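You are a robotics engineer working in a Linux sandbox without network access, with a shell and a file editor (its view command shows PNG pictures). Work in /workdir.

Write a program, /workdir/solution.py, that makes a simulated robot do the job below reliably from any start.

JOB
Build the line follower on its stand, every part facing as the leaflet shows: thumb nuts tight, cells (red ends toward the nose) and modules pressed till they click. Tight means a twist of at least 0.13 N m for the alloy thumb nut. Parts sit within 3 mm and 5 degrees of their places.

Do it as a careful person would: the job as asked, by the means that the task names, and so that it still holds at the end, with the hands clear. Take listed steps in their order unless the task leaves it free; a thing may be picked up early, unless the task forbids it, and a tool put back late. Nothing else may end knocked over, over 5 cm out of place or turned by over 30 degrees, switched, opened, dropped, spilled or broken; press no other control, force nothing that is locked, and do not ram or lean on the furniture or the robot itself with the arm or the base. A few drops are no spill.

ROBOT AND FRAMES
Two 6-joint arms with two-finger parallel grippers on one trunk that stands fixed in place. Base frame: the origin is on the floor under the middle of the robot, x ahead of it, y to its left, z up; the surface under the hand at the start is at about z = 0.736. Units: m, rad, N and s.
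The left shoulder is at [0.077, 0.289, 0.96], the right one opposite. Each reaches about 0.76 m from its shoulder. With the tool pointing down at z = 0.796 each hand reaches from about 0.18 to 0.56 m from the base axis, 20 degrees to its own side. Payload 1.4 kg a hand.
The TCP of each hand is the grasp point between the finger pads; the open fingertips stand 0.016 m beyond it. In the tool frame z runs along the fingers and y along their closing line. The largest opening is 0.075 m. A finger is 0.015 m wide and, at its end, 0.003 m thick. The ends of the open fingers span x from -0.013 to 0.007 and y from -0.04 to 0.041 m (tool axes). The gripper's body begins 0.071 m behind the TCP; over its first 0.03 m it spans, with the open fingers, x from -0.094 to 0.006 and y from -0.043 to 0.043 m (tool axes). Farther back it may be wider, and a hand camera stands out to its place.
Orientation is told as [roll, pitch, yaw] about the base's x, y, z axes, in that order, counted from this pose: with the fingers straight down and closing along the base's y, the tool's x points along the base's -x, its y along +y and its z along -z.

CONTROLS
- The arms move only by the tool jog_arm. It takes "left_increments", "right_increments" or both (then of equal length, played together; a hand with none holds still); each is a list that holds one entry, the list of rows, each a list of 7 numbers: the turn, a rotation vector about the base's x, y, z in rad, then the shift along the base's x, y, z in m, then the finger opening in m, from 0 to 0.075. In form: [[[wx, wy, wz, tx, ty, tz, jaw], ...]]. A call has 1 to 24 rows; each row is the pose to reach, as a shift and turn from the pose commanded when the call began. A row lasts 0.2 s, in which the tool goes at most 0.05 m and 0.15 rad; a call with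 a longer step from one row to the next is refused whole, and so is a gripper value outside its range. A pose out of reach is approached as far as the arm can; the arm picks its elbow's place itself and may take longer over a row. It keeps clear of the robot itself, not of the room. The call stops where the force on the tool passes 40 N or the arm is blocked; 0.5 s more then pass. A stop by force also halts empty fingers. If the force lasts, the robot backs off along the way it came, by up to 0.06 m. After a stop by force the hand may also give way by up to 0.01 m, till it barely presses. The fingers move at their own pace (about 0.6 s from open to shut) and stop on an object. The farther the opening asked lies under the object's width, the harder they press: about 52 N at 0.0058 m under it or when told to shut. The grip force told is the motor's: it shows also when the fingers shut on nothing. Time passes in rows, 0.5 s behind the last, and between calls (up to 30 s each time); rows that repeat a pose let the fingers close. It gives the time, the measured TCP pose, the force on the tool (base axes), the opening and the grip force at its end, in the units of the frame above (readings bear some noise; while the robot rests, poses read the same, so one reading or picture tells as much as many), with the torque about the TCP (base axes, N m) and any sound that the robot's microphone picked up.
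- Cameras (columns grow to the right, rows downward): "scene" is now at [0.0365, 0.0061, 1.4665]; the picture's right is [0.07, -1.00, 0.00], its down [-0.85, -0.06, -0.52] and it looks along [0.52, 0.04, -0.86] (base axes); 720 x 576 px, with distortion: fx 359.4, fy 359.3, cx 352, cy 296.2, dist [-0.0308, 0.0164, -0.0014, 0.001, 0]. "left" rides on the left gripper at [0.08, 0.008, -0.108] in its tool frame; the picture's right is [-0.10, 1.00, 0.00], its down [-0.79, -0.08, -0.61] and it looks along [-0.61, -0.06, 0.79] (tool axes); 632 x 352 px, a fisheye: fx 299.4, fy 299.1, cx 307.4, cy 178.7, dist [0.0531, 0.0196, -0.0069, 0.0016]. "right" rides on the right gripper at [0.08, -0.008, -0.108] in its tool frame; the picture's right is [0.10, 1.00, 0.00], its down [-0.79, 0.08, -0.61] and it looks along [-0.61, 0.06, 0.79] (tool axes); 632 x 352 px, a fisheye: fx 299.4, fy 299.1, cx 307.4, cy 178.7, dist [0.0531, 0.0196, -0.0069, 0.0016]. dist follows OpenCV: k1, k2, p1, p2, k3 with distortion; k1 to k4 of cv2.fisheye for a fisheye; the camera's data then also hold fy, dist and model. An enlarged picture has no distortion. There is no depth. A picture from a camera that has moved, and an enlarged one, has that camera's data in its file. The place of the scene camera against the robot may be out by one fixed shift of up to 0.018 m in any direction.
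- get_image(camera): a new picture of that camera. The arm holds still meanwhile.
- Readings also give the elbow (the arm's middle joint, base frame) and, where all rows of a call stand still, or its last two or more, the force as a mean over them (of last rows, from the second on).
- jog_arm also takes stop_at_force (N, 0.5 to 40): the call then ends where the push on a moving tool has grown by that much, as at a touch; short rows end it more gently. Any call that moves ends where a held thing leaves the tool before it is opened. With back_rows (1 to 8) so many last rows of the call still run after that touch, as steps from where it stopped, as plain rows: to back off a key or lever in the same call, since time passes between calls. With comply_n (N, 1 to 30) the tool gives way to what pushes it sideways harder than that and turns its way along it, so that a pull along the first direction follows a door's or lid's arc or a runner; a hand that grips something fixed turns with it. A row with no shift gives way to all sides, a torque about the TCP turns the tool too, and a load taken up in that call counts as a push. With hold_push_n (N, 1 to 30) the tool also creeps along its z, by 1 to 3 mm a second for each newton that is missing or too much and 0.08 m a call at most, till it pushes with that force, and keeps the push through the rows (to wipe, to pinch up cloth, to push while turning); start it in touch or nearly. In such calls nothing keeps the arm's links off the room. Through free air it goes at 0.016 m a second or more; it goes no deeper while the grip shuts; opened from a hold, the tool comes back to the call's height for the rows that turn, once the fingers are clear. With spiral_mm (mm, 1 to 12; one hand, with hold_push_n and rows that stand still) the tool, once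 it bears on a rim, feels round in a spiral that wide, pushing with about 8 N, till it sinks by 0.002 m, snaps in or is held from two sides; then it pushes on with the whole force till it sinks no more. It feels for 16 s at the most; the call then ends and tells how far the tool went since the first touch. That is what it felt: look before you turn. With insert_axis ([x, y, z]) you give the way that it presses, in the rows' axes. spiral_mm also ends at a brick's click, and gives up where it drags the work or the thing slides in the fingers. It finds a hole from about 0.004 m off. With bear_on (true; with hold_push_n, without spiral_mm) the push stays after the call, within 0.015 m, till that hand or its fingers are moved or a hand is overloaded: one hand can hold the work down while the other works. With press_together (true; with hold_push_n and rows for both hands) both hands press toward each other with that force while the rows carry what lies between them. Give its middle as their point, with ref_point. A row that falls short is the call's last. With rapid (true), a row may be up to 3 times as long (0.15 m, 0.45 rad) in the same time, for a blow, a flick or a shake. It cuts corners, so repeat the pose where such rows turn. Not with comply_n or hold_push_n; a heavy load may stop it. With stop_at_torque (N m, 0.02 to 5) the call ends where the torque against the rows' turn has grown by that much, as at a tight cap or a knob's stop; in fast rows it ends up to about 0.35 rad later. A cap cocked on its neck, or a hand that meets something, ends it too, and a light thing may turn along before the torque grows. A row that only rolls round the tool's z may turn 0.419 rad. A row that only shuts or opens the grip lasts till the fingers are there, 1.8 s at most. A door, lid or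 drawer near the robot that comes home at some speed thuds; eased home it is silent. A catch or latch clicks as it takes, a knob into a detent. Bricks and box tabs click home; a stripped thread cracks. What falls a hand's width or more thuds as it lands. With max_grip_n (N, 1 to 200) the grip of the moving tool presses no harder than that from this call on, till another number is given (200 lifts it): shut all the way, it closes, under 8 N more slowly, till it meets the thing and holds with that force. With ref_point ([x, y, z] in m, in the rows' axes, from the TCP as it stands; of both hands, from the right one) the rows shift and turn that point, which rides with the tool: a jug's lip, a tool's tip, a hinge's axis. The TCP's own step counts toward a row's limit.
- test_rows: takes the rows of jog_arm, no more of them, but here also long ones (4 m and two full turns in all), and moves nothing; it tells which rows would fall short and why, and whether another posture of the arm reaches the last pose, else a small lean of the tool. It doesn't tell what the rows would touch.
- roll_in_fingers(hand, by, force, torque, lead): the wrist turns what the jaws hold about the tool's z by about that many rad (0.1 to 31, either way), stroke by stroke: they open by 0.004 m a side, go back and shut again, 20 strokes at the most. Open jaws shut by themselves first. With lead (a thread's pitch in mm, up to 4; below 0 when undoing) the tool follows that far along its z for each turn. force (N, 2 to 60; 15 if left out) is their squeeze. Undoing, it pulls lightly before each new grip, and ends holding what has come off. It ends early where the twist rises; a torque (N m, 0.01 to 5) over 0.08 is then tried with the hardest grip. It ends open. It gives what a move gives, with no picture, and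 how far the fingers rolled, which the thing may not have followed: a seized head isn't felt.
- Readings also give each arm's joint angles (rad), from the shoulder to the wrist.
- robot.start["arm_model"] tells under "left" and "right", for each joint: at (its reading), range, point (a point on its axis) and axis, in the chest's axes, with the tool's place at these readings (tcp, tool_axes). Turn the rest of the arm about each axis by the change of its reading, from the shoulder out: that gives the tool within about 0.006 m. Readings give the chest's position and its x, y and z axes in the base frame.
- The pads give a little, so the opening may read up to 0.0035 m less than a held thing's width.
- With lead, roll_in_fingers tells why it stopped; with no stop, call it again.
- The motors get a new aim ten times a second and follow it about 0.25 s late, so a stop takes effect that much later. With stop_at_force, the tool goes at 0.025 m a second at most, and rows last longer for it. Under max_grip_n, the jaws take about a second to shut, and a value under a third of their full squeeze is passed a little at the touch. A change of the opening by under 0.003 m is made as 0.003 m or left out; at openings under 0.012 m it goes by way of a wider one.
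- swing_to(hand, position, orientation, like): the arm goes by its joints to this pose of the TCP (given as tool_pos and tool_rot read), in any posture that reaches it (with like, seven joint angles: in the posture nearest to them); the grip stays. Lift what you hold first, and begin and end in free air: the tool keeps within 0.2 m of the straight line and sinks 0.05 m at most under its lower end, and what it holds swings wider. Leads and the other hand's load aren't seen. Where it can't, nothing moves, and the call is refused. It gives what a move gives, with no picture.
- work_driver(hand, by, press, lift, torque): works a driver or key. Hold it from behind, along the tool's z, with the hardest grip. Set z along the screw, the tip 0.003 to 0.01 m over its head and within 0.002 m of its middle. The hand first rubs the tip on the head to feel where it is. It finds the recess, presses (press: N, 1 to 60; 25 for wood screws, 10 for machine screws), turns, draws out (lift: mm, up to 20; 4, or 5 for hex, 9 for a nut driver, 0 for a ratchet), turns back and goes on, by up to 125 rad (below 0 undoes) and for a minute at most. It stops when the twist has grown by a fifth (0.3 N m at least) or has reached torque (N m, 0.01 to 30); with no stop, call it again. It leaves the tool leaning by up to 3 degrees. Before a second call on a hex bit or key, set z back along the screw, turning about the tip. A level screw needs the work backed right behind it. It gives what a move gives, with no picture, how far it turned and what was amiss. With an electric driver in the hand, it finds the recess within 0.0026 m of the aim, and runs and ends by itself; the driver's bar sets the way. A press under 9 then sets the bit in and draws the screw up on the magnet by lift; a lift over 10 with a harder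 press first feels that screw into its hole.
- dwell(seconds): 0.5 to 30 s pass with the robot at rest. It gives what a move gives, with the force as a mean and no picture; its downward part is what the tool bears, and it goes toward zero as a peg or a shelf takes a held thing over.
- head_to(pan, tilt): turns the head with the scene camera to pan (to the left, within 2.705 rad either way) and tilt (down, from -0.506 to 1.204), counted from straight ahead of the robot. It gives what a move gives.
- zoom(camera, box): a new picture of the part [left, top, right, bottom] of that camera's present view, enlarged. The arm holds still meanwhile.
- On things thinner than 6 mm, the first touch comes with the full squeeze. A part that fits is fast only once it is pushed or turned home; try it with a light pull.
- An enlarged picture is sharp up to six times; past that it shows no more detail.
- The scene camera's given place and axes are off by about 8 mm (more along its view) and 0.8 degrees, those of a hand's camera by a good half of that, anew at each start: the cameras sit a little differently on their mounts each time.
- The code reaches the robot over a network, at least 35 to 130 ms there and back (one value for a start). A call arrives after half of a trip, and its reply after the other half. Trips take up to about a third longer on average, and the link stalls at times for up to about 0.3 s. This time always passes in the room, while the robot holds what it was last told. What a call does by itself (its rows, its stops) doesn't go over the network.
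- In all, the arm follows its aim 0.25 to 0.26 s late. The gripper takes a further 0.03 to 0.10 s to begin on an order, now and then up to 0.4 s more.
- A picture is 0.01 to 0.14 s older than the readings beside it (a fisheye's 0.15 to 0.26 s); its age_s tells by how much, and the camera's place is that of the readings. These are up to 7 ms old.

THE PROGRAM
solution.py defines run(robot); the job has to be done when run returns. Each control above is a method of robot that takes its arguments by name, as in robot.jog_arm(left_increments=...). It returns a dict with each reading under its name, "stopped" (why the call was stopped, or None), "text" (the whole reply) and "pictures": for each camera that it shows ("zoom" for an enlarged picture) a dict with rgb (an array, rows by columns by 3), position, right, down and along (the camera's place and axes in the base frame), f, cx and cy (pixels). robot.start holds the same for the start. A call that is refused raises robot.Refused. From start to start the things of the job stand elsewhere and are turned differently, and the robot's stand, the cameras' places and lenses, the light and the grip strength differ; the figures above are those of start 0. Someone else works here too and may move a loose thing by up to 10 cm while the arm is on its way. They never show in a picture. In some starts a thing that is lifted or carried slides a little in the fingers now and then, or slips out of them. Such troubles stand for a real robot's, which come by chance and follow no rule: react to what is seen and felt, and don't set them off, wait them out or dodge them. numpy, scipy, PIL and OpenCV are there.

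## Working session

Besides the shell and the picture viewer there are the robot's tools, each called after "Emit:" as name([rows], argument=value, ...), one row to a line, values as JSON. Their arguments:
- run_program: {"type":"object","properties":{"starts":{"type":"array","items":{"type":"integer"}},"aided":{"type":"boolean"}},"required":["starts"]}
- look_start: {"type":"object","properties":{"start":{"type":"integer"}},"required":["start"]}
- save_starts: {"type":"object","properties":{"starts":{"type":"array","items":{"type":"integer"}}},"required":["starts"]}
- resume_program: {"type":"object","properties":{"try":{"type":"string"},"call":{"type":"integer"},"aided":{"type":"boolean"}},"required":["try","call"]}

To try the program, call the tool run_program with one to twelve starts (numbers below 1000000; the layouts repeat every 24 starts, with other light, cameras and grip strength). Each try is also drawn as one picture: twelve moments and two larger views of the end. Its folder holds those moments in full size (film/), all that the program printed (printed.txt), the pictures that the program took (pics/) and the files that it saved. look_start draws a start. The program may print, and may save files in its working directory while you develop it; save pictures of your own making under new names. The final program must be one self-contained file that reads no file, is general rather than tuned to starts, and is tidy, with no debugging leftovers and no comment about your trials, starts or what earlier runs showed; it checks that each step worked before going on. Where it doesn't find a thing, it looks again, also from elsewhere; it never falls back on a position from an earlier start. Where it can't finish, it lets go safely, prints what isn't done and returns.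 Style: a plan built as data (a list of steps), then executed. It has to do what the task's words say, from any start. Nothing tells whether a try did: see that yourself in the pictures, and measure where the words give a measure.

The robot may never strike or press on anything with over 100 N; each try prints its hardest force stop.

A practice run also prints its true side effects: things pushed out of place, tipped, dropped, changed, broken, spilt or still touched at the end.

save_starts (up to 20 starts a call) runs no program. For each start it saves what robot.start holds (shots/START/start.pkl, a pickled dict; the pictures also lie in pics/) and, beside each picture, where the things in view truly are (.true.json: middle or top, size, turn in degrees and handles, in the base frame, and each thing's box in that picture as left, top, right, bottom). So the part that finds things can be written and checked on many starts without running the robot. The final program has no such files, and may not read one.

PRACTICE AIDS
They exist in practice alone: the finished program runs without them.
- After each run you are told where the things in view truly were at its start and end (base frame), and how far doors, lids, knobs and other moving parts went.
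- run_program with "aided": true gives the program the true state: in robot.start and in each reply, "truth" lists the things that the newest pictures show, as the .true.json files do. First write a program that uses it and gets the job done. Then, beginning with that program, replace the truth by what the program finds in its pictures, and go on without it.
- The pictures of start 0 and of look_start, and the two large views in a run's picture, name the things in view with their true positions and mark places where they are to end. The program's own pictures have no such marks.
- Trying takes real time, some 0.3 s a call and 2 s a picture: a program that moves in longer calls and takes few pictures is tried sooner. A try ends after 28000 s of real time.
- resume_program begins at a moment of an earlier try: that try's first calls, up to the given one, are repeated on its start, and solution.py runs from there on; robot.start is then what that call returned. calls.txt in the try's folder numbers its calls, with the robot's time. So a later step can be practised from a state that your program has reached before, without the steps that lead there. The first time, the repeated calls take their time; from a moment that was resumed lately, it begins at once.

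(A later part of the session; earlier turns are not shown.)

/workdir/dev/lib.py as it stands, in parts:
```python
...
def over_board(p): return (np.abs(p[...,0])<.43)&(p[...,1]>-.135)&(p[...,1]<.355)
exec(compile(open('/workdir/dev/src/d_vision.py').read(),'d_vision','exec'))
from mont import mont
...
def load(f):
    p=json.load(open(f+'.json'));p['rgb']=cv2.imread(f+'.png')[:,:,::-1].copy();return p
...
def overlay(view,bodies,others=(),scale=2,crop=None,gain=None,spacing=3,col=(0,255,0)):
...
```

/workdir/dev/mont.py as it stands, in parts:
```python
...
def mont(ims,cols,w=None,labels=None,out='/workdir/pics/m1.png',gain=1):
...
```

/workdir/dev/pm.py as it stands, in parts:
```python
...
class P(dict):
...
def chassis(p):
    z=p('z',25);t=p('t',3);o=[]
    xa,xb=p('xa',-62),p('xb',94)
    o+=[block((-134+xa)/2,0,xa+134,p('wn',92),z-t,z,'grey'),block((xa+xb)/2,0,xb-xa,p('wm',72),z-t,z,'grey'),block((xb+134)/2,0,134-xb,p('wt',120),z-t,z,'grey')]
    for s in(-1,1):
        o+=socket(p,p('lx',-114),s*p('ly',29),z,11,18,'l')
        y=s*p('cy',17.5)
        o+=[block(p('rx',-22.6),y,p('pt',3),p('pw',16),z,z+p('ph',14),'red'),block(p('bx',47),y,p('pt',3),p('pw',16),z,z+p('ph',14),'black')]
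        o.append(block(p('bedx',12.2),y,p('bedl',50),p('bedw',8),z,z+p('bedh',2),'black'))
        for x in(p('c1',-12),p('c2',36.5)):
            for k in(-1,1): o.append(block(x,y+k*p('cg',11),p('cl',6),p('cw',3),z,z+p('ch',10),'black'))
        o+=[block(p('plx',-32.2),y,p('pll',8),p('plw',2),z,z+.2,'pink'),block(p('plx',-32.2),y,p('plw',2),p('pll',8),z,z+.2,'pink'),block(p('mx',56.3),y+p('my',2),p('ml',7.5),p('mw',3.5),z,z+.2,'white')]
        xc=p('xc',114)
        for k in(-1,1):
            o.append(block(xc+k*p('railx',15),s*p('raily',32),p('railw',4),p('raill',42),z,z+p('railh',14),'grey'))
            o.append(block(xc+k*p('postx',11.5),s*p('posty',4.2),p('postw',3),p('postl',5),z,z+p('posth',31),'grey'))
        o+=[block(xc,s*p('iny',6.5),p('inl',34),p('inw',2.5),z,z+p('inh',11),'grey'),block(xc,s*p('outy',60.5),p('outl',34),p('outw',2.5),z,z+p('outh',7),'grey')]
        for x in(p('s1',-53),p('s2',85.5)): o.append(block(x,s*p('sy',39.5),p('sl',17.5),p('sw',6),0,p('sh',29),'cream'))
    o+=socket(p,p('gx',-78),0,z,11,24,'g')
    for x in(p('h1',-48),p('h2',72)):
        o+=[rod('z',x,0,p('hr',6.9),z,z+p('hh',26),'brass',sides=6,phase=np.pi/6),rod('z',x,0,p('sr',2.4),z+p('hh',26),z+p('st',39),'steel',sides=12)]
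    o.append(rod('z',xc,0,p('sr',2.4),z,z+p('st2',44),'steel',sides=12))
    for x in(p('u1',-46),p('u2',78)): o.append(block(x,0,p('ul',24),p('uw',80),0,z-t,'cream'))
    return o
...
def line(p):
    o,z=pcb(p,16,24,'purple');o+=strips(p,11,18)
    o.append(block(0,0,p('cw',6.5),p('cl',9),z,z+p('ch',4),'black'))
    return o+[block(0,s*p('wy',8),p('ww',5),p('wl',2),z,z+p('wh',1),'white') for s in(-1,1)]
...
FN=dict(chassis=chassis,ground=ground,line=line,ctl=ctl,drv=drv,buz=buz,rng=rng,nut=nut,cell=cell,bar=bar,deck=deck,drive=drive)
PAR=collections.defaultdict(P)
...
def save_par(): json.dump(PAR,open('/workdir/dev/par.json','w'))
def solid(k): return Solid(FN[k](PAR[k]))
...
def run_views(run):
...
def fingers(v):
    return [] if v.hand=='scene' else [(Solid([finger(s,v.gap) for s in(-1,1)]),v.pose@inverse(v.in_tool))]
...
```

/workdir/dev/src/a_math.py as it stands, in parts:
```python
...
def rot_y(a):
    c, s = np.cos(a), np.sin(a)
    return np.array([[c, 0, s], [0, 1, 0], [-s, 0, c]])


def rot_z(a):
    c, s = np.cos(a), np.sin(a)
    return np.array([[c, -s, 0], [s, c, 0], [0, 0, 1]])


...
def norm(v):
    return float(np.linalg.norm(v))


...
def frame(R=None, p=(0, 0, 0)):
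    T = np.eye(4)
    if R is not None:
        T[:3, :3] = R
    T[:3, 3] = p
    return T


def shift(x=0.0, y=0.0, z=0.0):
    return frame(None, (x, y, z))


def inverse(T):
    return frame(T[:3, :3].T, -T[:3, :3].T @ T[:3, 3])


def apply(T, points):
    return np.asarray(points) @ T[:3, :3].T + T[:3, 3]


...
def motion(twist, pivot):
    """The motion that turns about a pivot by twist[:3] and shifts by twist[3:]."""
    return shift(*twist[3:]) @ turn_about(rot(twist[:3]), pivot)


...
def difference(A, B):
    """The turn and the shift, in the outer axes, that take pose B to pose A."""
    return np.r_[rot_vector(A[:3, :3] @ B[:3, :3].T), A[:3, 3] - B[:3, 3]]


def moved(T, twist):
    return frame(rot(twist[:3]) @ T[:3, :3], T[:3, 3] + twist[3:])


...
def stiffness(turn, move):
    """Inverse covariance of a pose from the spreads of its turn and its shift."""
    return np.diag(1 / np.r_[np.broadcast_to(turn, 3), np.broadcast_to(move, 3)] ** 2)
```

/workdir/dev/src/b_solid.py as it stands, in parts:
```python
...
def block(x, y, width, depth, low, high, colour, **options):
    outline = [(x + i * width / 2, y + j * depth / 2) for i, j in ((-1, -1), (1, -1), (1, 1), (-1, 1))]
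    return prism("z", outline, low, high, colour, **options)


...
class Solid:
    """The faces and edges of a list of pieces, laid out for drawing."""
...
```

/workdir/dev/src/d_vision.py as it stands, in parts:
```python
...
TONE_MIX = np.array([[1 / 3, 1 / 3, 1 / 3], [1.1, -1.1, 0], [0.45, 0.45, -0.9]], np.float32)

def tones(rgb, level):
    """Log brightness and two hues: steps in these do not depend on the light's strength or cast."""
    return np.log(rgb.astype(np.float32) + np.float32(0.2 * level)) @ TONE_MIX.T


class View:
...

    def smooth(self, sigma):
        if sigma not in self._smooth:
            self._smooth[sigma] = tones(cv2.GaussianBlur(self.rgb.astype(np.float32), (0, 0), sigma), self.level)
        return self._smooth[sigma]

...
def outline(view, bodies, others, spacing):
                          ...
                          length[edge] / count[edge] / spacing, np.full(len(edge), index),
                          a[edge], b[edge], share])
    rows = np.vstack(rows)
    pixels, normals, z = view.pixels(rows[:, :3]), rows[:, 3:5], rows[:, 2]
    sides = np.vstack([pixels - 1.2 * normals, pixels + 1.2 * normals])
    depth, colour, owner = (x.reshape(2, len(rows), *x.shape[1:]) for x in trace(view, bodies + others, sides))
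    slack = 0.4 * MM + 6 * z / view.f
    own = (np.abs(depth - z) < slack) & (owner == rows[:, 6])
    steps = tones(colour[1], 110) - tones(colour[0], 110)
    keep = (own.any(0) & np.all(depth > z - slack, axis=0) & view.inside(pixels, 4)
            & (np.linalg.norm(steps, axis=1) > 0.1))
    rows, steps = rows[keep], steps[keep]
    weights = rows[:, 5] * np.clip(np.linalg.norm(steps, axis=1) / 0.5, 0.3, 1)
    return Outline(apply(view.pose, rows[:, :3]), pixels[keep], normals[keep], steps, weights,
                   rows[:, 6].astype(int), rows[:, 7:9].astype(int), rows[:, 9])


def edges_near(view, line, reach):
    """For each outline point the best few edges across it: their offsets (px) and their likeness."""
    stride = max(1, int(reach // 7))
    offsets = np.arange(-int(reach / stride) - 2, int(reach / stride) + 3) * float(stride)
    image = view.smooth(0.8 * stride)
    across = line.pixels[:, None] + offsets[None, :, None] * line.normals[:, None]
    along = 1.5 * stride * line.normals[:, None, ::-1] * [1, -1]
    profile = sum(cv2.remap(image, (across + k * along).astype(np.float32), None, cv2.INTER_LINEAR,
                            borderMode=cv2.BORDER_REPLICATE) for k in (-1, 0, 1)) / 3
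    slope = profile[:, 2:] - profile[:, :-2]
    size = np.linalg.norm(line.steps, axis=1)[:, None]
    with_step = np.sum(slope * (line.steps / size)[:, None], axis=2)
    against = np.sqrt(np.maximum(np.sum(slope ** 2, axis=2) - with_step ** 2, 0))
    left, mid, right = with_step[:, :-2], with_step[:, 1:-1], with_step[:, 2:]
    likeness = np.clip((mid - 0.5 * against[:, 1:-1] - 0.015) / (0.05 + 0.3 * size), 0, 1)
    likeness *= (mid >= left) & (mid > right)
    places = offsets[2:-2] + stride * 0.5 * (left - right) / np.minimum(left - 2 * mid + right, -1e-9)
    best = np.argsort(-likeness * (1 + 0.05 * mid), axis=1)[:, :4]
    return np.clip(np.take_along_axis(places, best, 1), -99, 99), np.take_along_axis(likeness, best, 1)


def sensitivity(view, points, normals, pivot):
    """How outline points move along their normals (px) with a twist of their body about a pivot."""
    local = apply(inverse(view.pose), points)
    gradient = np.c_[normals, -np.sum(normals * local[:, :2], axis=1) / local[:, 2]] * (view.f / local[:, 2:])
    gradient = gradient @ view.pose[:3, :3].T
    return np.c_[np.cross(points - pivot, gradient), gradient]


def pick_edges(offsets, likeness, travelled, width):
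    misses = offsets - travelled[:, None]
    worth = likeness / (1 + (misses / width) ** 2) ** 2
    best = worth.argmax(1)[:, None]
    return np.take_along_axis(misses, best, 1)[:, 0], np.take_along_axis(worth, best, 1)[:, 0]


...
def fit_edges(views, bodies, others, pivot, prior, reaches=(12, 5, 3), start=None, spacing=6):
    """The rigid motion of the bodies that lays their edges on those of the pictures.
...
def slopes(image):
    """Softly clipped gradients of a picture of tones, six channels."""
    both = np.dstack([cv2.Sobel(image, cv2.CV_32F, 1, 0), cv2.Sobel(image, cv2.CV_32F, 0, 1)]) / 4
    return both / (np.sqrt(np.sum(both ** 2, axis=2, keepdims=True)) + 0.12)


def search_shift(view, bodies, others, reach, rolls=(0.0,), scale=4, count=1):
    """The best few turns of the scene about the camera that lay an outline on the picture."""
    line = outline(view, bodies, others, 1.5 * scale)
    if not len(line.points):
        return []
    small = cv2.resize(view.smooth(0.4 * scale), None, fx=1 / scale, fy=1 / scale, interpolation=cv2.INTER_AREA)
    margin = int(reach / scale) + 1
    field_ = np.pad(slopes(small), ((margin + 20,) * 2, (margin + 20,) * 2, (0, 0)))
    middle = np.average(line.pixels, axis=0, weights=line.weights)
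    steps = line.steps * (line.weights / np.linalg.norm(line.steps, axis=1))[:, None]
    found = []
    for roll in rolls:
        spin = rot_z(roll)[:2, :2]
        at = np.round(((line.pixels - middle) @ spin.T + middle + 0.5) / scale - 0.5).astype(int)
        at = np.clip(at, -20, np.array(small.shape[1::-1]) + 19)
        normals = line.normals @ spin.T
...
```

View /workdir/pics/m1.png

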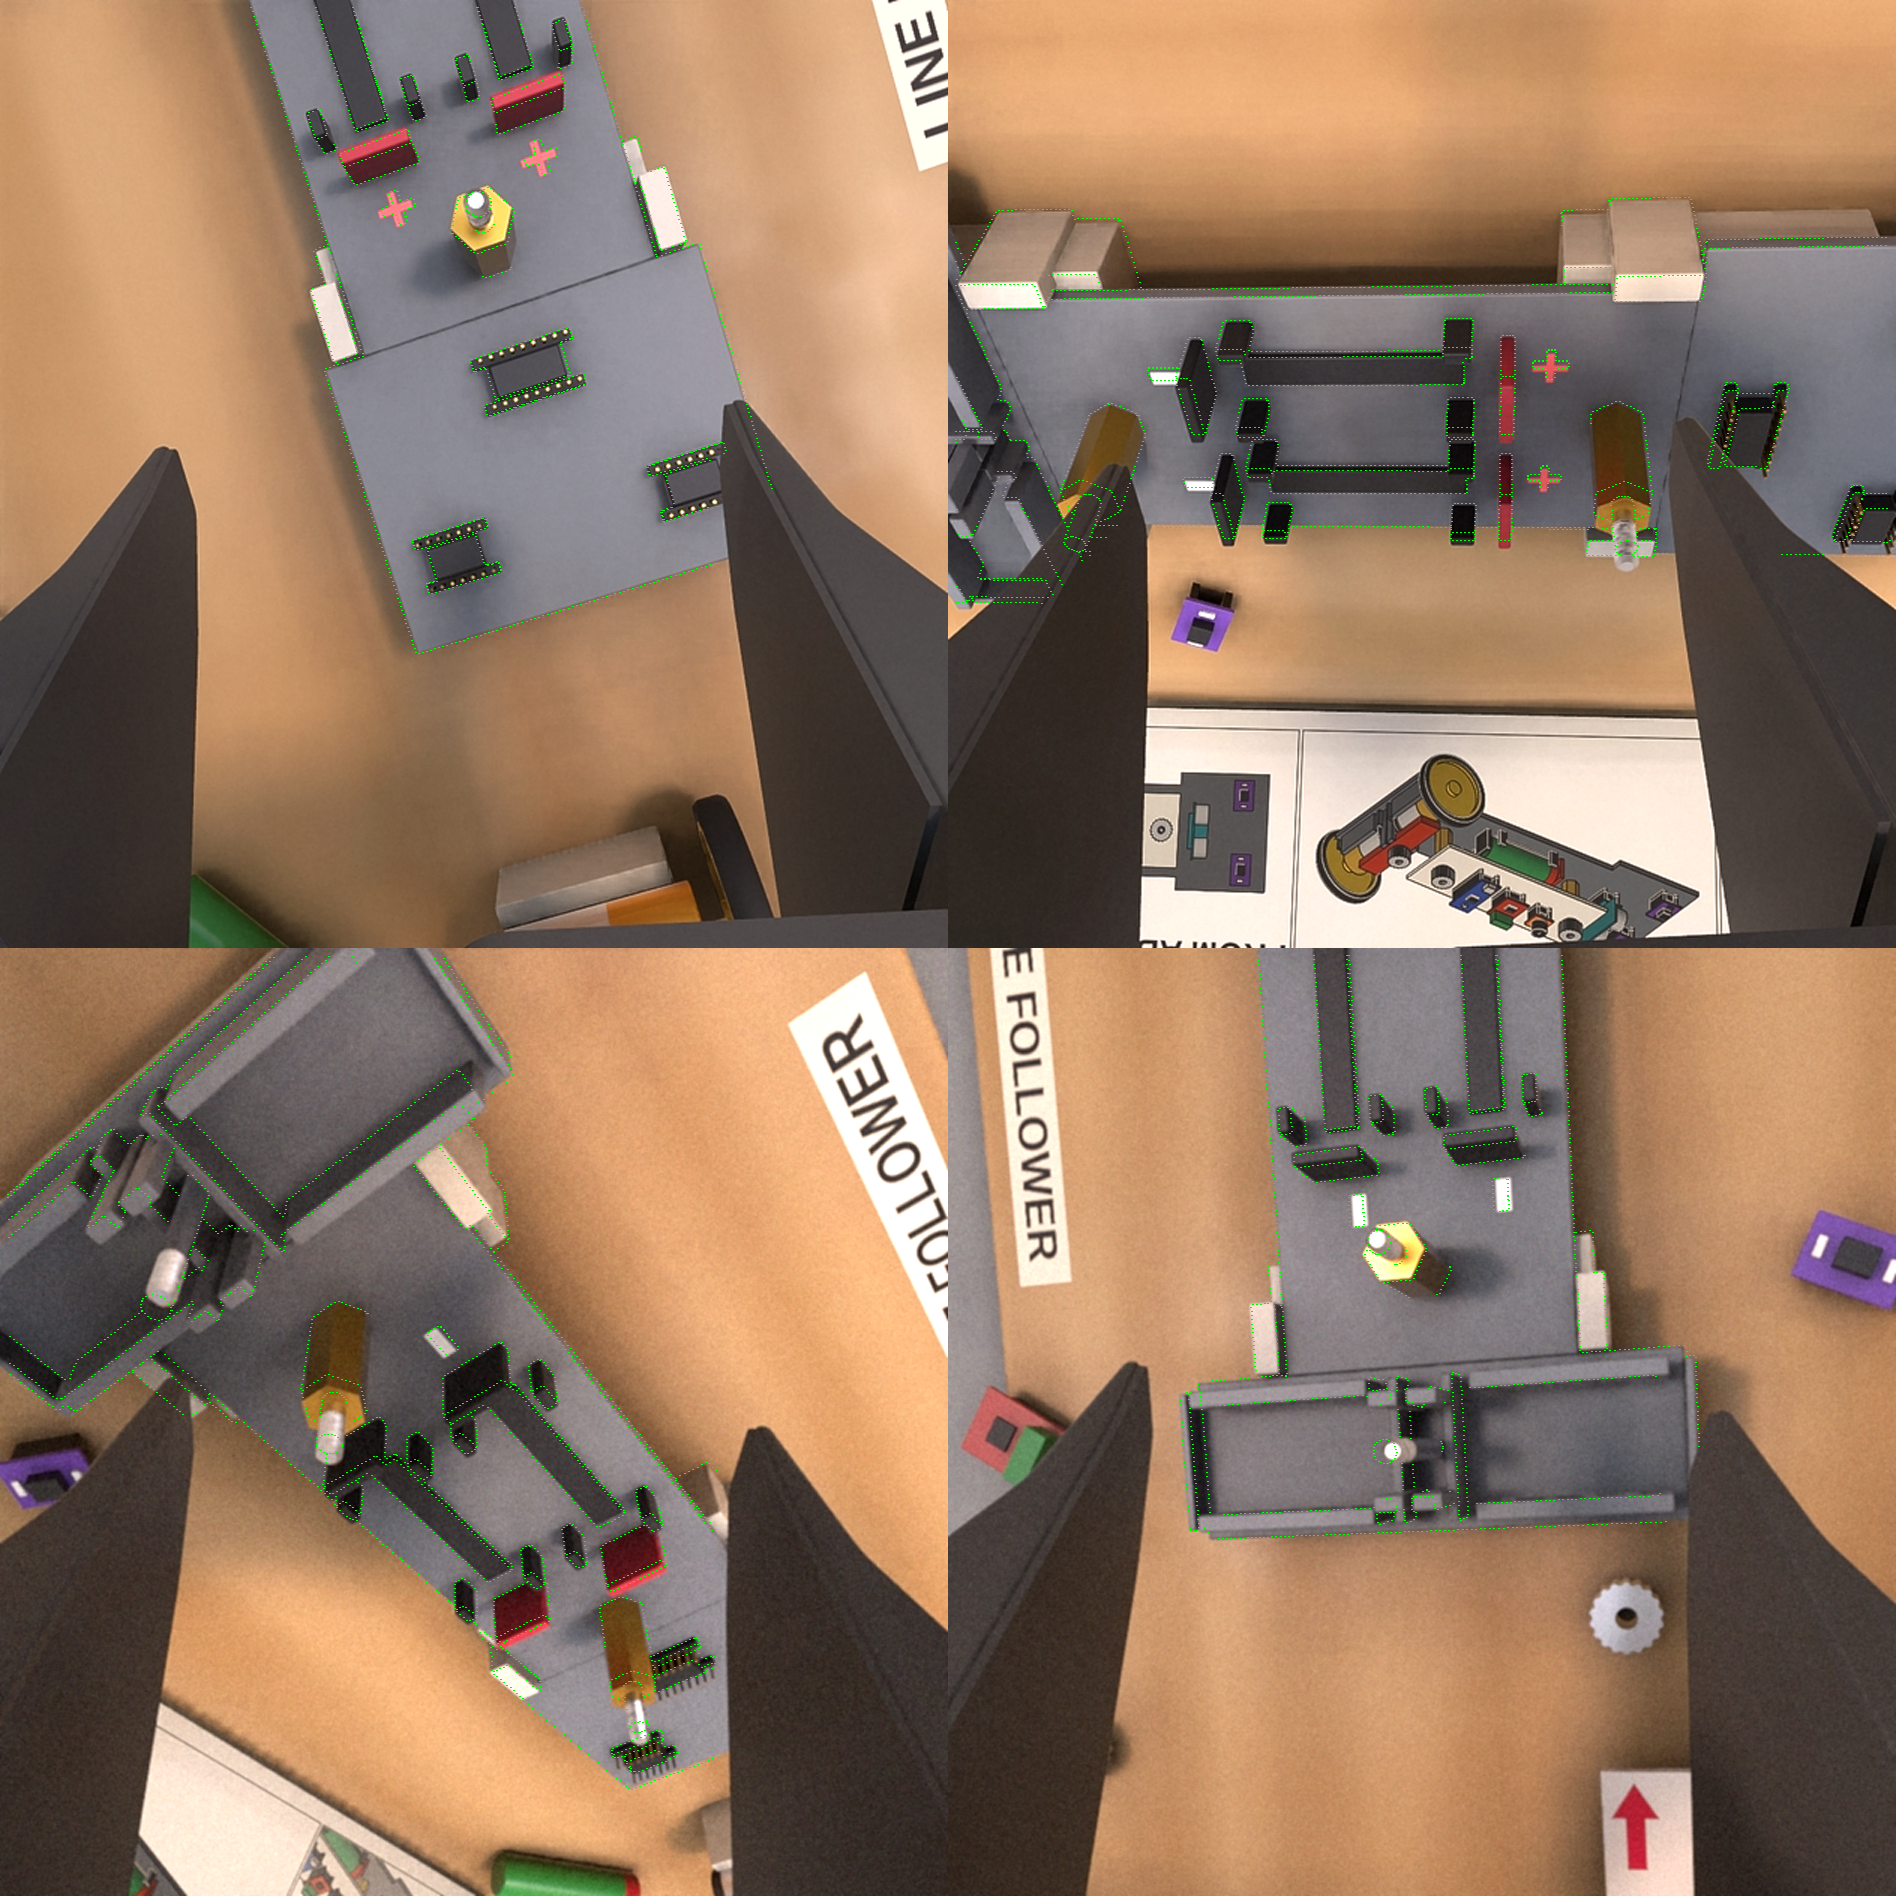

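```bash
cd /workdir/dev; cat > ba.py <<'E'
from pm import *
def bundle(key,items,reaches=(8,6,4,3,3),fixed=(),sig=2.0,pose_prior=None,spacing=4,verbose=True,rest=None):
    """items: list of dict(view,pose,others); refines PAR[key] and each pose (body pose, camera fixed)"""
    p=PAR[key];fn=FN[key];fn(p);names=[k for k in p if k not in fixed];start=np.array([p[k] for k in names]);n=len(names)
    for it in items: it['pose0']=it['pose'].copy()
    for reach in reaches:
        S=Solid(fn(p));D=[]
        for k in names:
            q=P(p);q[k]+=.01;D.append((Solid(fn(q)).corners-S.corners)/.01)
        D=np.array(D).reshape(n,len(S.corners),3)
        obs=[]
        for it in items:
            v=it['view'];ln=outline(v,[(S,it['pose'])],it['others'],spacing)
            if len(ln.points)<5: obs.append(None);continue
            off,like=edges_near(v,ln,reach);piv=apply(it['pose'],S.middle)
            Jp=sensitivity(v,ln.points,ln.normals,piv)
            dX=D[:,ln.ends[:,0]]*(1-ln.shares)[None,:,None]+D[:,ln.ends[:,1]]*ln.shares[None,:,None]
            Jm=np.einsum('knc,nc->nk',dX@it['pose'][:3,:3].T,Jp[:,3:])
            obs.append((ln,off,like,Jp,Jm,piv))
        x=np.zeros(n+6*len(items))
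        for width in np.geomspace(.7*reach,max(.2*reach,.8),6):
            H=np.zeros((len(x),len(x)));g=np.zeros(len(x));cur=np.array([p[k] for k in names])
            H[:n,:n]=np.eye(n)/sig**2;g[:n]=-(cur+x[:n]-start)/sig**2;res=[]
            for i,o in enumerate(obs):
                s=slice(n+6*i,n+6*i+6);K=stiffness(5*DEG,20*MM) if pose_prior is None else pose_prior
                H[s,s]+=K;g[s]-=K@(x[s]+difference(items[i]['pose'],items[i]['pose0']))
                if o is None: continue
                ln,off,like,Jp,Jm,piv=o;J=np.c_[Jm,Jp];idx=np.r_[:n,n+6*i:n+6*i+6]
                m,w=pick_edges(off,like,J@x[idx],width);w=w*ln.weights/max(width,1)**2
                H[np.ix_(idx,idx)]+=J.T@(J*w[:,None]);g[idx]+=J.T@(w*m);res.append((w@m**2,w.sum(),ln.weights.sum()))
            x+=np.linalg.solve(H,g)
        for k,d in zip(names,x): p[k]+=d
        for i,o in enumerate(obs):
            if o: items[i]['pose']=motion(x[n+6*i:n+6*i+6],o[5])@items[i]['pose']
    r=np.sum(res,0);sd=np.sqrt(np.diag(np.linalg.inv(H)))[:n]
    if verbose: print(key,'rms %.2f px, match %.2f'%(np.sqrt(r[0]/r[1]),r[1]/r[2]),' '.join('%s=%.2f%s'%(k,p[k],'?' if s>.15 else '') for k,s in zip(names,sd)))
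E
cat > t2.py <<'E'
from ba import *
L,B,V=run_views('006_start9');po=pickle.load(open('poses9.pkl','rb'))
V=[v for v in V if v.name in po]
for v in V: v.pose=po[v.name]
g=[(solid('ground'),np.eye(4))]
PAR['chassis'].update(st=42,hh=28,railh=14)
items=[dict(view=v,pose=np.eye(4),others=g+fingers(v)) for v in V]
bundle('chassis',items,reaches=(12,8,6,4,3,3),fixed=('z',))
for it in items: it['view'].pose=inverse(it['pose'])@it['view'].pose
pickle.dump({v.name:v.pose for v in V},open('poses9.pkl','wb'));save_par()
ch=[(solid('chassis'),np.eye(4))]
W={v.name:v for v in V}
mont([overlay(W[n],ch,g+fingers(W[n]),3,crop=c) for n,c in(('173',(0,0,310,310)),('036',(322,130,632,440)),('193',(130,150,440,460)),('209',(150,200,460,510)))],2)
E
python3 t2.py
```

```text
chassis rms 0.30 px, match 0.52 st=42.87 hh=29.73 railh=13.90 t=3.83 xa=-62.33 xb=94.03 wn=91.99 wm=72.02 wt=119.55 lx=-114.18 ly=29.05 lgap=10.96 sk_w=2.47 llen=17.78 sk_h=2.41 lbw=7.37 lbl=12.24 sk_bh=5.79 cy=17.53 rx=-22.66 pt=2.75 pw=15.30 ph=16.59 bx=46.56 bedx=11.96 bedl=49.80 bedw=7.76 bedh=1.77 c1=-12.09 c2=35.99 cg=11.13 cl=5.52 cw=2.51 ch=11.62 plx=-32.31 pll=8.23 plw=2.13 mx=55.85 my=3.06 ml=7.71 mw=3.65 xc=114.05 railx=14.96 raily=34.05 railw=3.92 raill=43.63 postx=11.25 posty=4.27 postw=3.28 postl=6.22 posth=30.47 iny=6.32 inl=33.54 inw=2.47 inh=12.06 outy=60.83 outl=33.45? outw=1.90 outh=7.15 s1=-52.88 s2=84.71 sy=39.83 sl=17.51 sw=6.55 sh=28.77 gx=-78.18 ggap=10.96 glen=23.75 gbw=7.04 gbl=16.52 h1=-48.09 h2=72.00 hr=6.42 sr=2.61 st2=40.97 u1=-46.14? u2=77.99? ul=23.93? uw=80.22
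```

View /workdir/pics/m1.png

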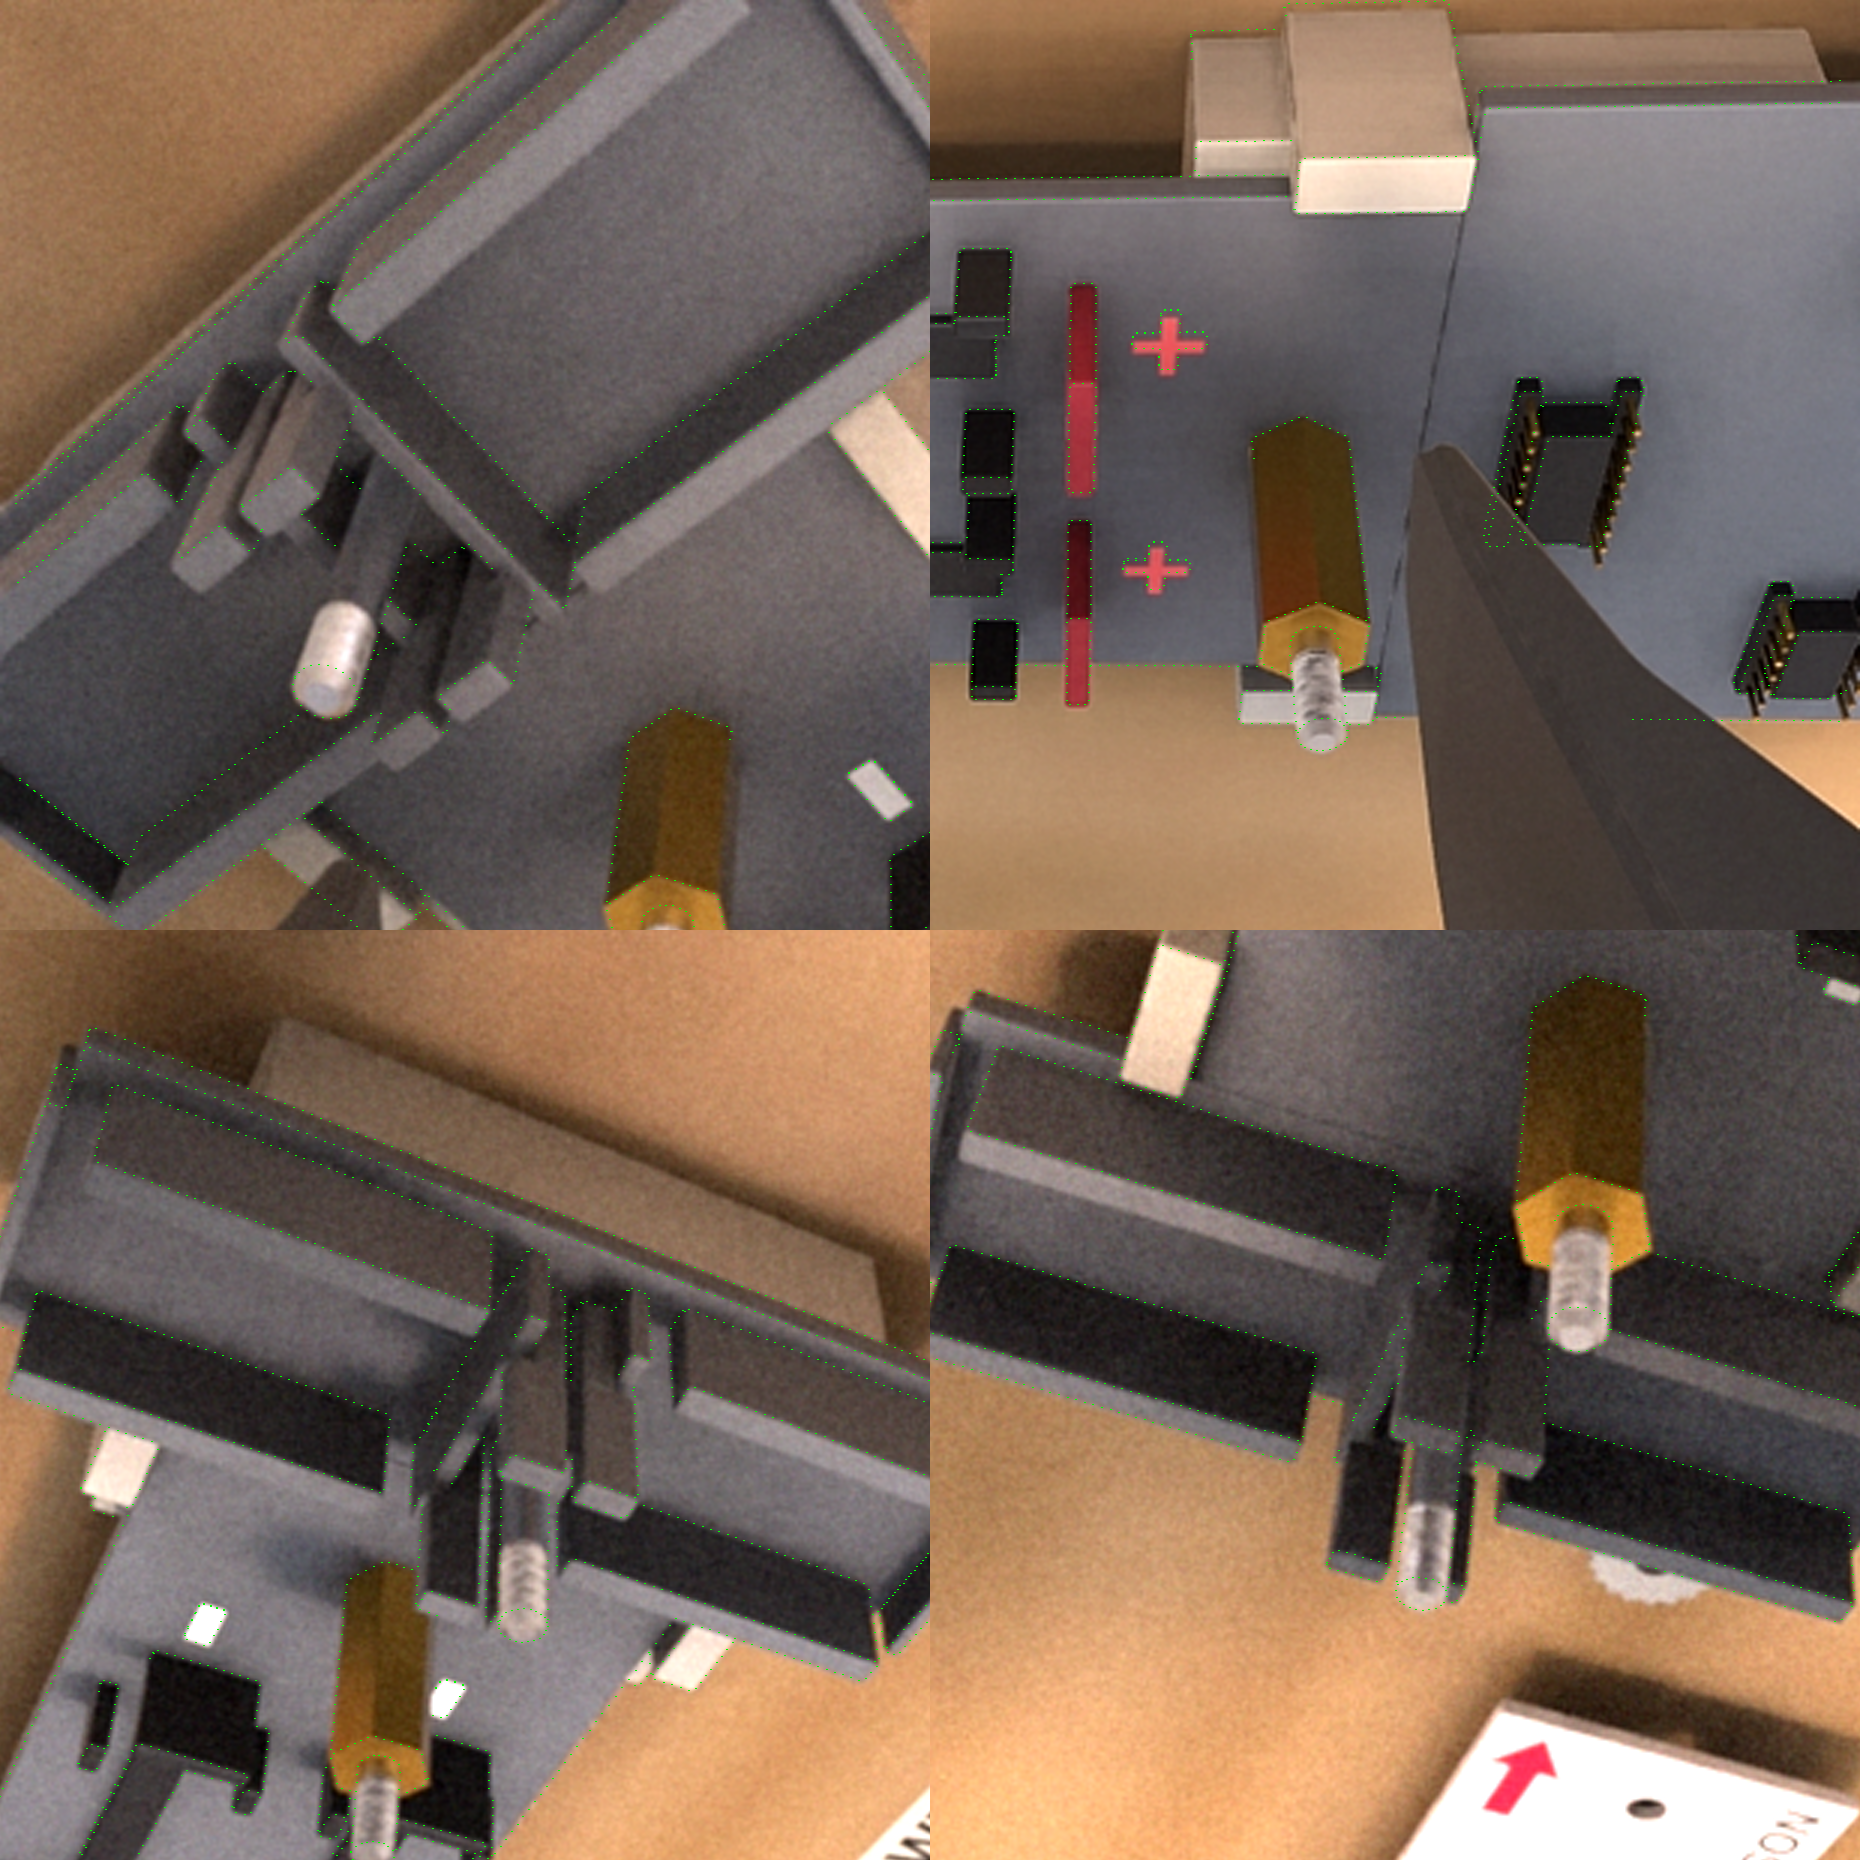

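```bash
cd /workdir/dev; python3 - <<'E'
s=open('src/d_vision.py').read()
s=s.replace("""            self._smooth[sigma] = tones(cv2.GaussianBlur(self.rgb.astype(np.float32), (0, 0), sigma), self.level)""","""            self._smooth[sigma] = cv2.GaussianBlur(self.rgb.astype(np.float32), (0, 0), sigma)""")
a=s.index("    slope = profile[:, 2:] - profile[:, :-2]");b=s.index("    likeness *= (mid")
s=s[:a]+"""    slope = profile[:, 2:] - profile[:, :-2]
    level = profile[:, 2:-2] + np.float32(0.2 * view.level)
    size = np.linalg.norm(line.steps, axis=1)[:, None]
    toward = ((line.steps / size) @ TONE_MIX).astype(np.float32)[:, None] / level
    left, mid, right = (np.sum(part * toward, axis=2) for part in (slope[:, :-2], slope[:, 1:-1], slope[:, 2:]))
    against = np.sqrt(np.maximum(np.sum(((slope[:, 1:-1] / level) @ TONE_MIX.T) ** 2, axis=2) - mid ** 2, 0))
    likeness = np.clip((mid - 0.5 * against - 0.015) / (0.05 + 0.3 * size), 0, 1)
"""+s[b:]
s=s.replace("small = cv2.resize(view.smooth(0.4 * scale), None,","small = cv2.resize(view.smooth(0.4 * scale), None,").replace("np.pad(slopes(small),","np.pad(slopes(tones(small, view.level)),")
open('src/d_vision.py','w').write(s)
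s=open('pm.py').read()
s=s.replace("o+=[block(p('plx',-32.2),y,p('pll',8),p('plw',2),z,z+.2,'pink'),block(p('plx',-32.2),y,","o+=[block(p('plx',-32.2),y+p('ply',.8),p('pll',8),p('plw',2),z,z+.2,'pink'),block(p('plx',-32.2),y+p('ply',.8),")
s=s.replace("rod('z',x,0,p('sr',2.4),z+p('hh',26),z+p('st',39),'steel',sides=12)]","rod('z',x,0,p('sr',2.4),z+p('hh',26),z+p('st',39)-.8,'steel',sides=12),rod('z',x,0,p('sr',2.4),z+p('st',39)-.8,z+p('st',39),'white',sides=12,taper=.68)]")
s=s.replace("o.append(rod('z',xc,0,p('sr',2.4),z,z+p('st2',44),'steel',sides=12))","o+=[rod('z',xc,0,p('sr',2.4),z,z+p('st3',30),'grey',sides=12),rod('z',xc,0,p('sr',2.4),z+p('st3',30),z+p('st2',44)-.8,'white',sides=12),rod('z',xc,0,p('sr',2.4),z+p('st2',44)-.8,z+p('st2',44),'white',sides=12,taper=.68)]")
s=s.replace("    for x in(p('u1',-46),p('u2',78)): o.append(block(x,0,p('ul',24),p('uw',80),0,z-t,'cream'))","    for a,b in((p('ua',-110),p('ub',-34)),(p('uc',66),p('ud',130))): o.append(block((a+b)/2,0,b-a,p('uw',80),0,z-t,'cream'))")
open('pm.py','w').write(s)
E
cat > t2.py <<'E'
from ba import *
L,B,V=run_views('006_start9');po=pickle.load(open('poses9.pkl','rb'))
V=[v for v in V if v.name in po]
g=[(solid('ground'),np.eye(4))]
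for k in('u1','u2','ul'): PAR['chassis'].pop(k,None)
PAR['chassis'].update(z=24,sh=27.8,st=44,st2=42)
for gam in (2.2,1):
  for v in V:
    v.pose=shift(0,0,-.001)@po[v.name]
    if not hasattr(v,'raw'): v.raw=v.rgb.copy()
    v.rgb=(255*(v.raw/255.)**gam).astype('f4');v.level=v.rgb.mean()+5/gam**2;v._smooth={}
  items=[dict(view=v,pose=np.eye(4),others=g+fingers(v)) for v in V]
  bundle('chassis',items,reaches=(12,8,6,4,3,3),fixed=('z',))
for it in items: it['view'].pose=inverse(it['pose'])@it['view'].pose
pickle.dump({v.name:v.pose for v in V},open('poses9b.pkl','wb'));save_par()
E
python3 t2.py
```

```text
chassis rms 0.25 px, match 0.62 st=43.80 hh=30.17 railh=14.39 t=3.76 xa=-62.31 xb=94.01 wn=91.89 wm=71.96 wt=119.61 lx=-114.17 ly=29.05 lgap=10.95 sk_w=2.62 llen=17.93 sk_h=2.62 lbw=7.23 lbl=12.34 sk_bh=6.01 cy=17.53 rx=-22.66 pt=2.75 pw=15.73 ph=16.91 bx=46.59 bedx=11.99 bedl=49.91 bedw=7.89 bedh=1.95 c1=-12.05 c2=36.01 cg=11.13 cl=5.77 cw=2.70 ch=11.90 plx=-32.27 pll=7.72 plw=1.58 mx=55.86 my=3.11 ml=7.39 mw=3.31 xc=114.04 railx=14.98 raily=34.05 railw=3.79 raill=43.80 postx=11.27 posty=4.33 postw=3.15 postl=6.33 posth=30.93 iny=6.37 inl=33.71 inw=2.23 inh=12.36 outy=60.91 outl=33.82 outw=1.74 outh=7.57 s1=-52.85 s2=84.70 sy=39.85 sl=17.23 sw=6.27 sh=27.93 gx=-78.13 ggap=10.97 glen=23.92 gbw=6.95 gbl=16.58 h1=-48.08 h2=72.02 hr=6.57 sr=2.47 st2=41.89 uw=80.07 ply=0.81 st3=31.24 ua=-110.00? ub=-34.22 uc=66.14 ud=129.89?
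chassis rms 0.26 px, match 0.57 st=43.73 hh=29.97 railh=14.14 t=3.80 xa=-62.33 xb=93.94 wn=91.93 wm=72.00 wt=119.53 lx=-114.17 ly=29.04 lgap=10.99 sk_w=2.54 llen=17.88 sk_h=2.49 lbw=7.33 lbl=12.30 sk_bh=5.89 cy=17.53 rx=-22.66 pt=2.76 pw=15.53 ph=16.76 bx=46.57 bedx=11.97 bedl=49.87 bedw=7.83 bedh=1.85 c1=-12.07 c2=36.00 cg=11.13 cl=5.66 cw=2.61 ch=11.76 plx=-32.30 pll=8.02 plw=1.85 mx=55.85 my=3.08 ml=7.53 mw=3.46 xc=114.04 railx=14.97 raily=34.05 railw=3.86 raill=43.72 postx=11.25 posty=4.30 postw=3.26 postl=6.29 posth=30.72 iny=6.35 inl=33.62 inw=2.34 inh=12.21 outy=60.86 outl=33.63 outw=1.84 outh=7.38 s1=-52.87 s2=84.70 sy=39.84 sl=17.35 sw=6.39 sh=27.82 gx=-78.17 ggap=10.98 glen=23.85 gbw=7.00 gbl=16.54 h1=-48.09 h2=72.01 hr=6.51 sr=2.53 st2=41.82 uw=80.09 ply=0.79 st3=31.03 ua=-110.00? ub=-34.22 uc=66.07 ud=129.89?
```

```bash
cd /workdir/dev; python3 - <<'E'
s=open('src/d_vision.py').read()
s=s.replace('''def tones(rgb, level):
    """Log brightness and two hues: steps in these do not depend on the light's strength or cast."""
    return np.log(rgb.astype(np.float32) + np.float32(0.2 * level)) @ TONE_MIX.T''','''def tones(light, level):
    """Log brightness and two hues: steps in these do not depend on the light's strength or cast."""
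    return 0.5 * np.log(light.astype(np.float32) + np.float32(0.3 * level) ** 2) @ TONE_MIX.T''')
s=s.replace("cv2.GaussianBlur(self.rgb.astype(np.float32), (0, 0), sigma)","cv2.GaussianBlur(self.rgb.astype(np.float32) ** 2, (0, 0), sigma)")
s=s.replace("    def smooth(self, sigma):\n","    def smooth(self, sigma):\n        \"\"\"The blurred picture in linear light.\"\"\"\n")
s=s.replace("steps = tones(colour[1], 110) - tones(colour[0], 110)","steps = tones(colour[1] ** 2, 110) - tones(colour[0] ** 2, 110)")
s=s.replace("level = profile[:, 2:-2] + np.float32(0.2 * view.level)","level = 2 * (profile[:, 2:-2] + np.float32(0.3 * view.level) ** 2)")
s=s.replace("(0.05 + 0.3 * size), 0, 1)","(0.05 + 0.25 * np.minimum(size, 1)), 0, 1)")
open('src/d_vision.py','w').write(s)
E
cat > t3.py <<'E'
from ba import *
L,B,V=run_views('006_start9');po=pickle.load(open('poses9b.pkl','rb'))
W={v.name:v for v in V}
for v in V:
    d=np.mean([difference(po[n],W[n].nominal) for n in po if W[n].hand==v.hand],0)
    v.pose=moved(v.nominal,d)
g=[(solid('ground'),np.eye(4))]
tr=L[0][2]['truth']
def tp(i,key,R=np.eye(3)):
    t=tr[i];yaw=t['yaw']*DEG-np.arctan2(B[1,0],B[0,0]);R=rot_z(yaw)@R
    return frame(R,apply(inverse(B),t['centre'])-R@solid(key).middle)
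sets={'drive':[(0,56,73),(1,79,96)],'bar':[(2,101,117)],'cell':[(4,125,139),(6,146,163)],'deck':[(3,214,228)],'line':[(5,233,250),(7,256,273)],'nut':[(8,279,293),(9,299,314),(10,320,336)],'ctl':[(11,342,356)],'drv':[(12,361,372)],'buz':[(13,378,394)],'rng':[(14,401,416)]}
out=[]
for key,ss in sets.items():
    items=[];S=solid(key)
    for i,a,b in ss:
        for v in V:
            if a<=int(v.name)<=b:
                best=None
                Rs=[np.eye(3),rot_z(np.pi)] if key!='rng' else [rot_z(k*np.pi)@rot_y(-112*DEG) for k in(0,1)]
                for R in Rs:
                    T=tp(i,key,R);piv=apply(T,S.middle);keep=v.pose
                    c=search_shift(v,[(S,T)],g+fingers(v),90,np.arange(-6,7,3)*DEG)
                    v.pose=inverse(c[0][1])@v.pose
                    f=fit_edges([v],[(S,T)],g+fingers(v),piv,stiffness(2*DEG,4*MM),(10,6,4))
                    if best is None or f.match>best[0]: best=(f.match,f.motion@T,v.pose)
                    v.pose=keep
                v.pose=best[2];items.append(dict(view=v,pose=best[1],others=g+fingers(v)))
    bundle(key,items,reaches=(12,9,6,4,3),pose_prior=stiffness(1.5*DEG,4*MM),sig=1.5)
    S=solid(key)
    out+=[overlay(it['view'],[(S,it['pose'])],it['others'],2,crop=True) for it in items[:4:1 if key in('rng','drive') else 2]]
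save_par()
mont(out,6,310)
E
python3 t3.py
```

```text
drive rms 0.18 px, match 0.60 r=12.27 a=-4.53 b=-30.48? c=-50.73? w0=-57.52? w1=-65.66? r0=12.27 r1=12.23 R=28.98 bev=0.04 Ry=24.98
bar rms 0.12 px, match 0.67 t=5.78 hr=3.39
cell rms 0.19 px, match 0.69 r=8.94 a=-24.05? b=-31.45? nr=3.26? c=-33.22?
deck rms 0.19 px, match 0.76 t=0.13 hx=60.07 hr=3.19 x1=-30.94 bgap=11.02? sk_w=2.49 blen=13.16? sk_h=2.49 bbw=8.48? bbl=9.11? sk_bh=5.60 x2=-1.99 dgap=15.22 dlen=20.10? dbw=12.46? dbl=14.01? x3=29.01 cgap=15.23 clen=38.04? cbw=13.43? cbl=26.83? ax=-71.17? ay=-20.83 al=9.18? aw=6.02? sl=13.10? sw=4.80
line rms 0.21 px, match 0.52 sh=9.87? t=0.16 gap=10.92? sw=2.49? sl=17.98? cw=6.92 cl=8.87 ch=4.37 wy=8.53 ww=4.94 wl=1.89 wh=1.39
nut rms 0.40 px, match 0.45 r=8.71 hr=2.82
ctl rms 0.17 px, match 0.68 L=44.32 sh=9.78? t=0.01 gap=15.26? sw=2.73? sl=38.04? cy=3.03 cw=7.97 cl=7.96 ch=1.57? wy=14.08 ww=3.91 wl=2.95 wh=2.17 uy=-19.07 uw=7.80 ul=7.79 uh=4.10
drv rms 0.23 px, match 0.57 sh=9.26? t=0.55 gap=15.19? sw=2.53? sl=20.14? cy=-3.93 cw=8.11 cl=7.09 ch=1.18 wy=9.11 ww=15.97 wl=6.96 wh=7.91
buz rms 0.23 px, match 0.55 sh=9.37? t=0.16 gap=11.30? sw=2.01? sl=12.93? r=5.84 h=8.53? dr=0.97
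rng rms 0.48 px, match 0.03 bw=16.20? bl=28.03? sh=8.78? t=1.80? gap=10.84? sw=2.57? sl=23.61? px=5.66? pt=1.88? ph=20.69? cy=13.21? cz=20.80? cr=7.95? c0=-8.17?
```

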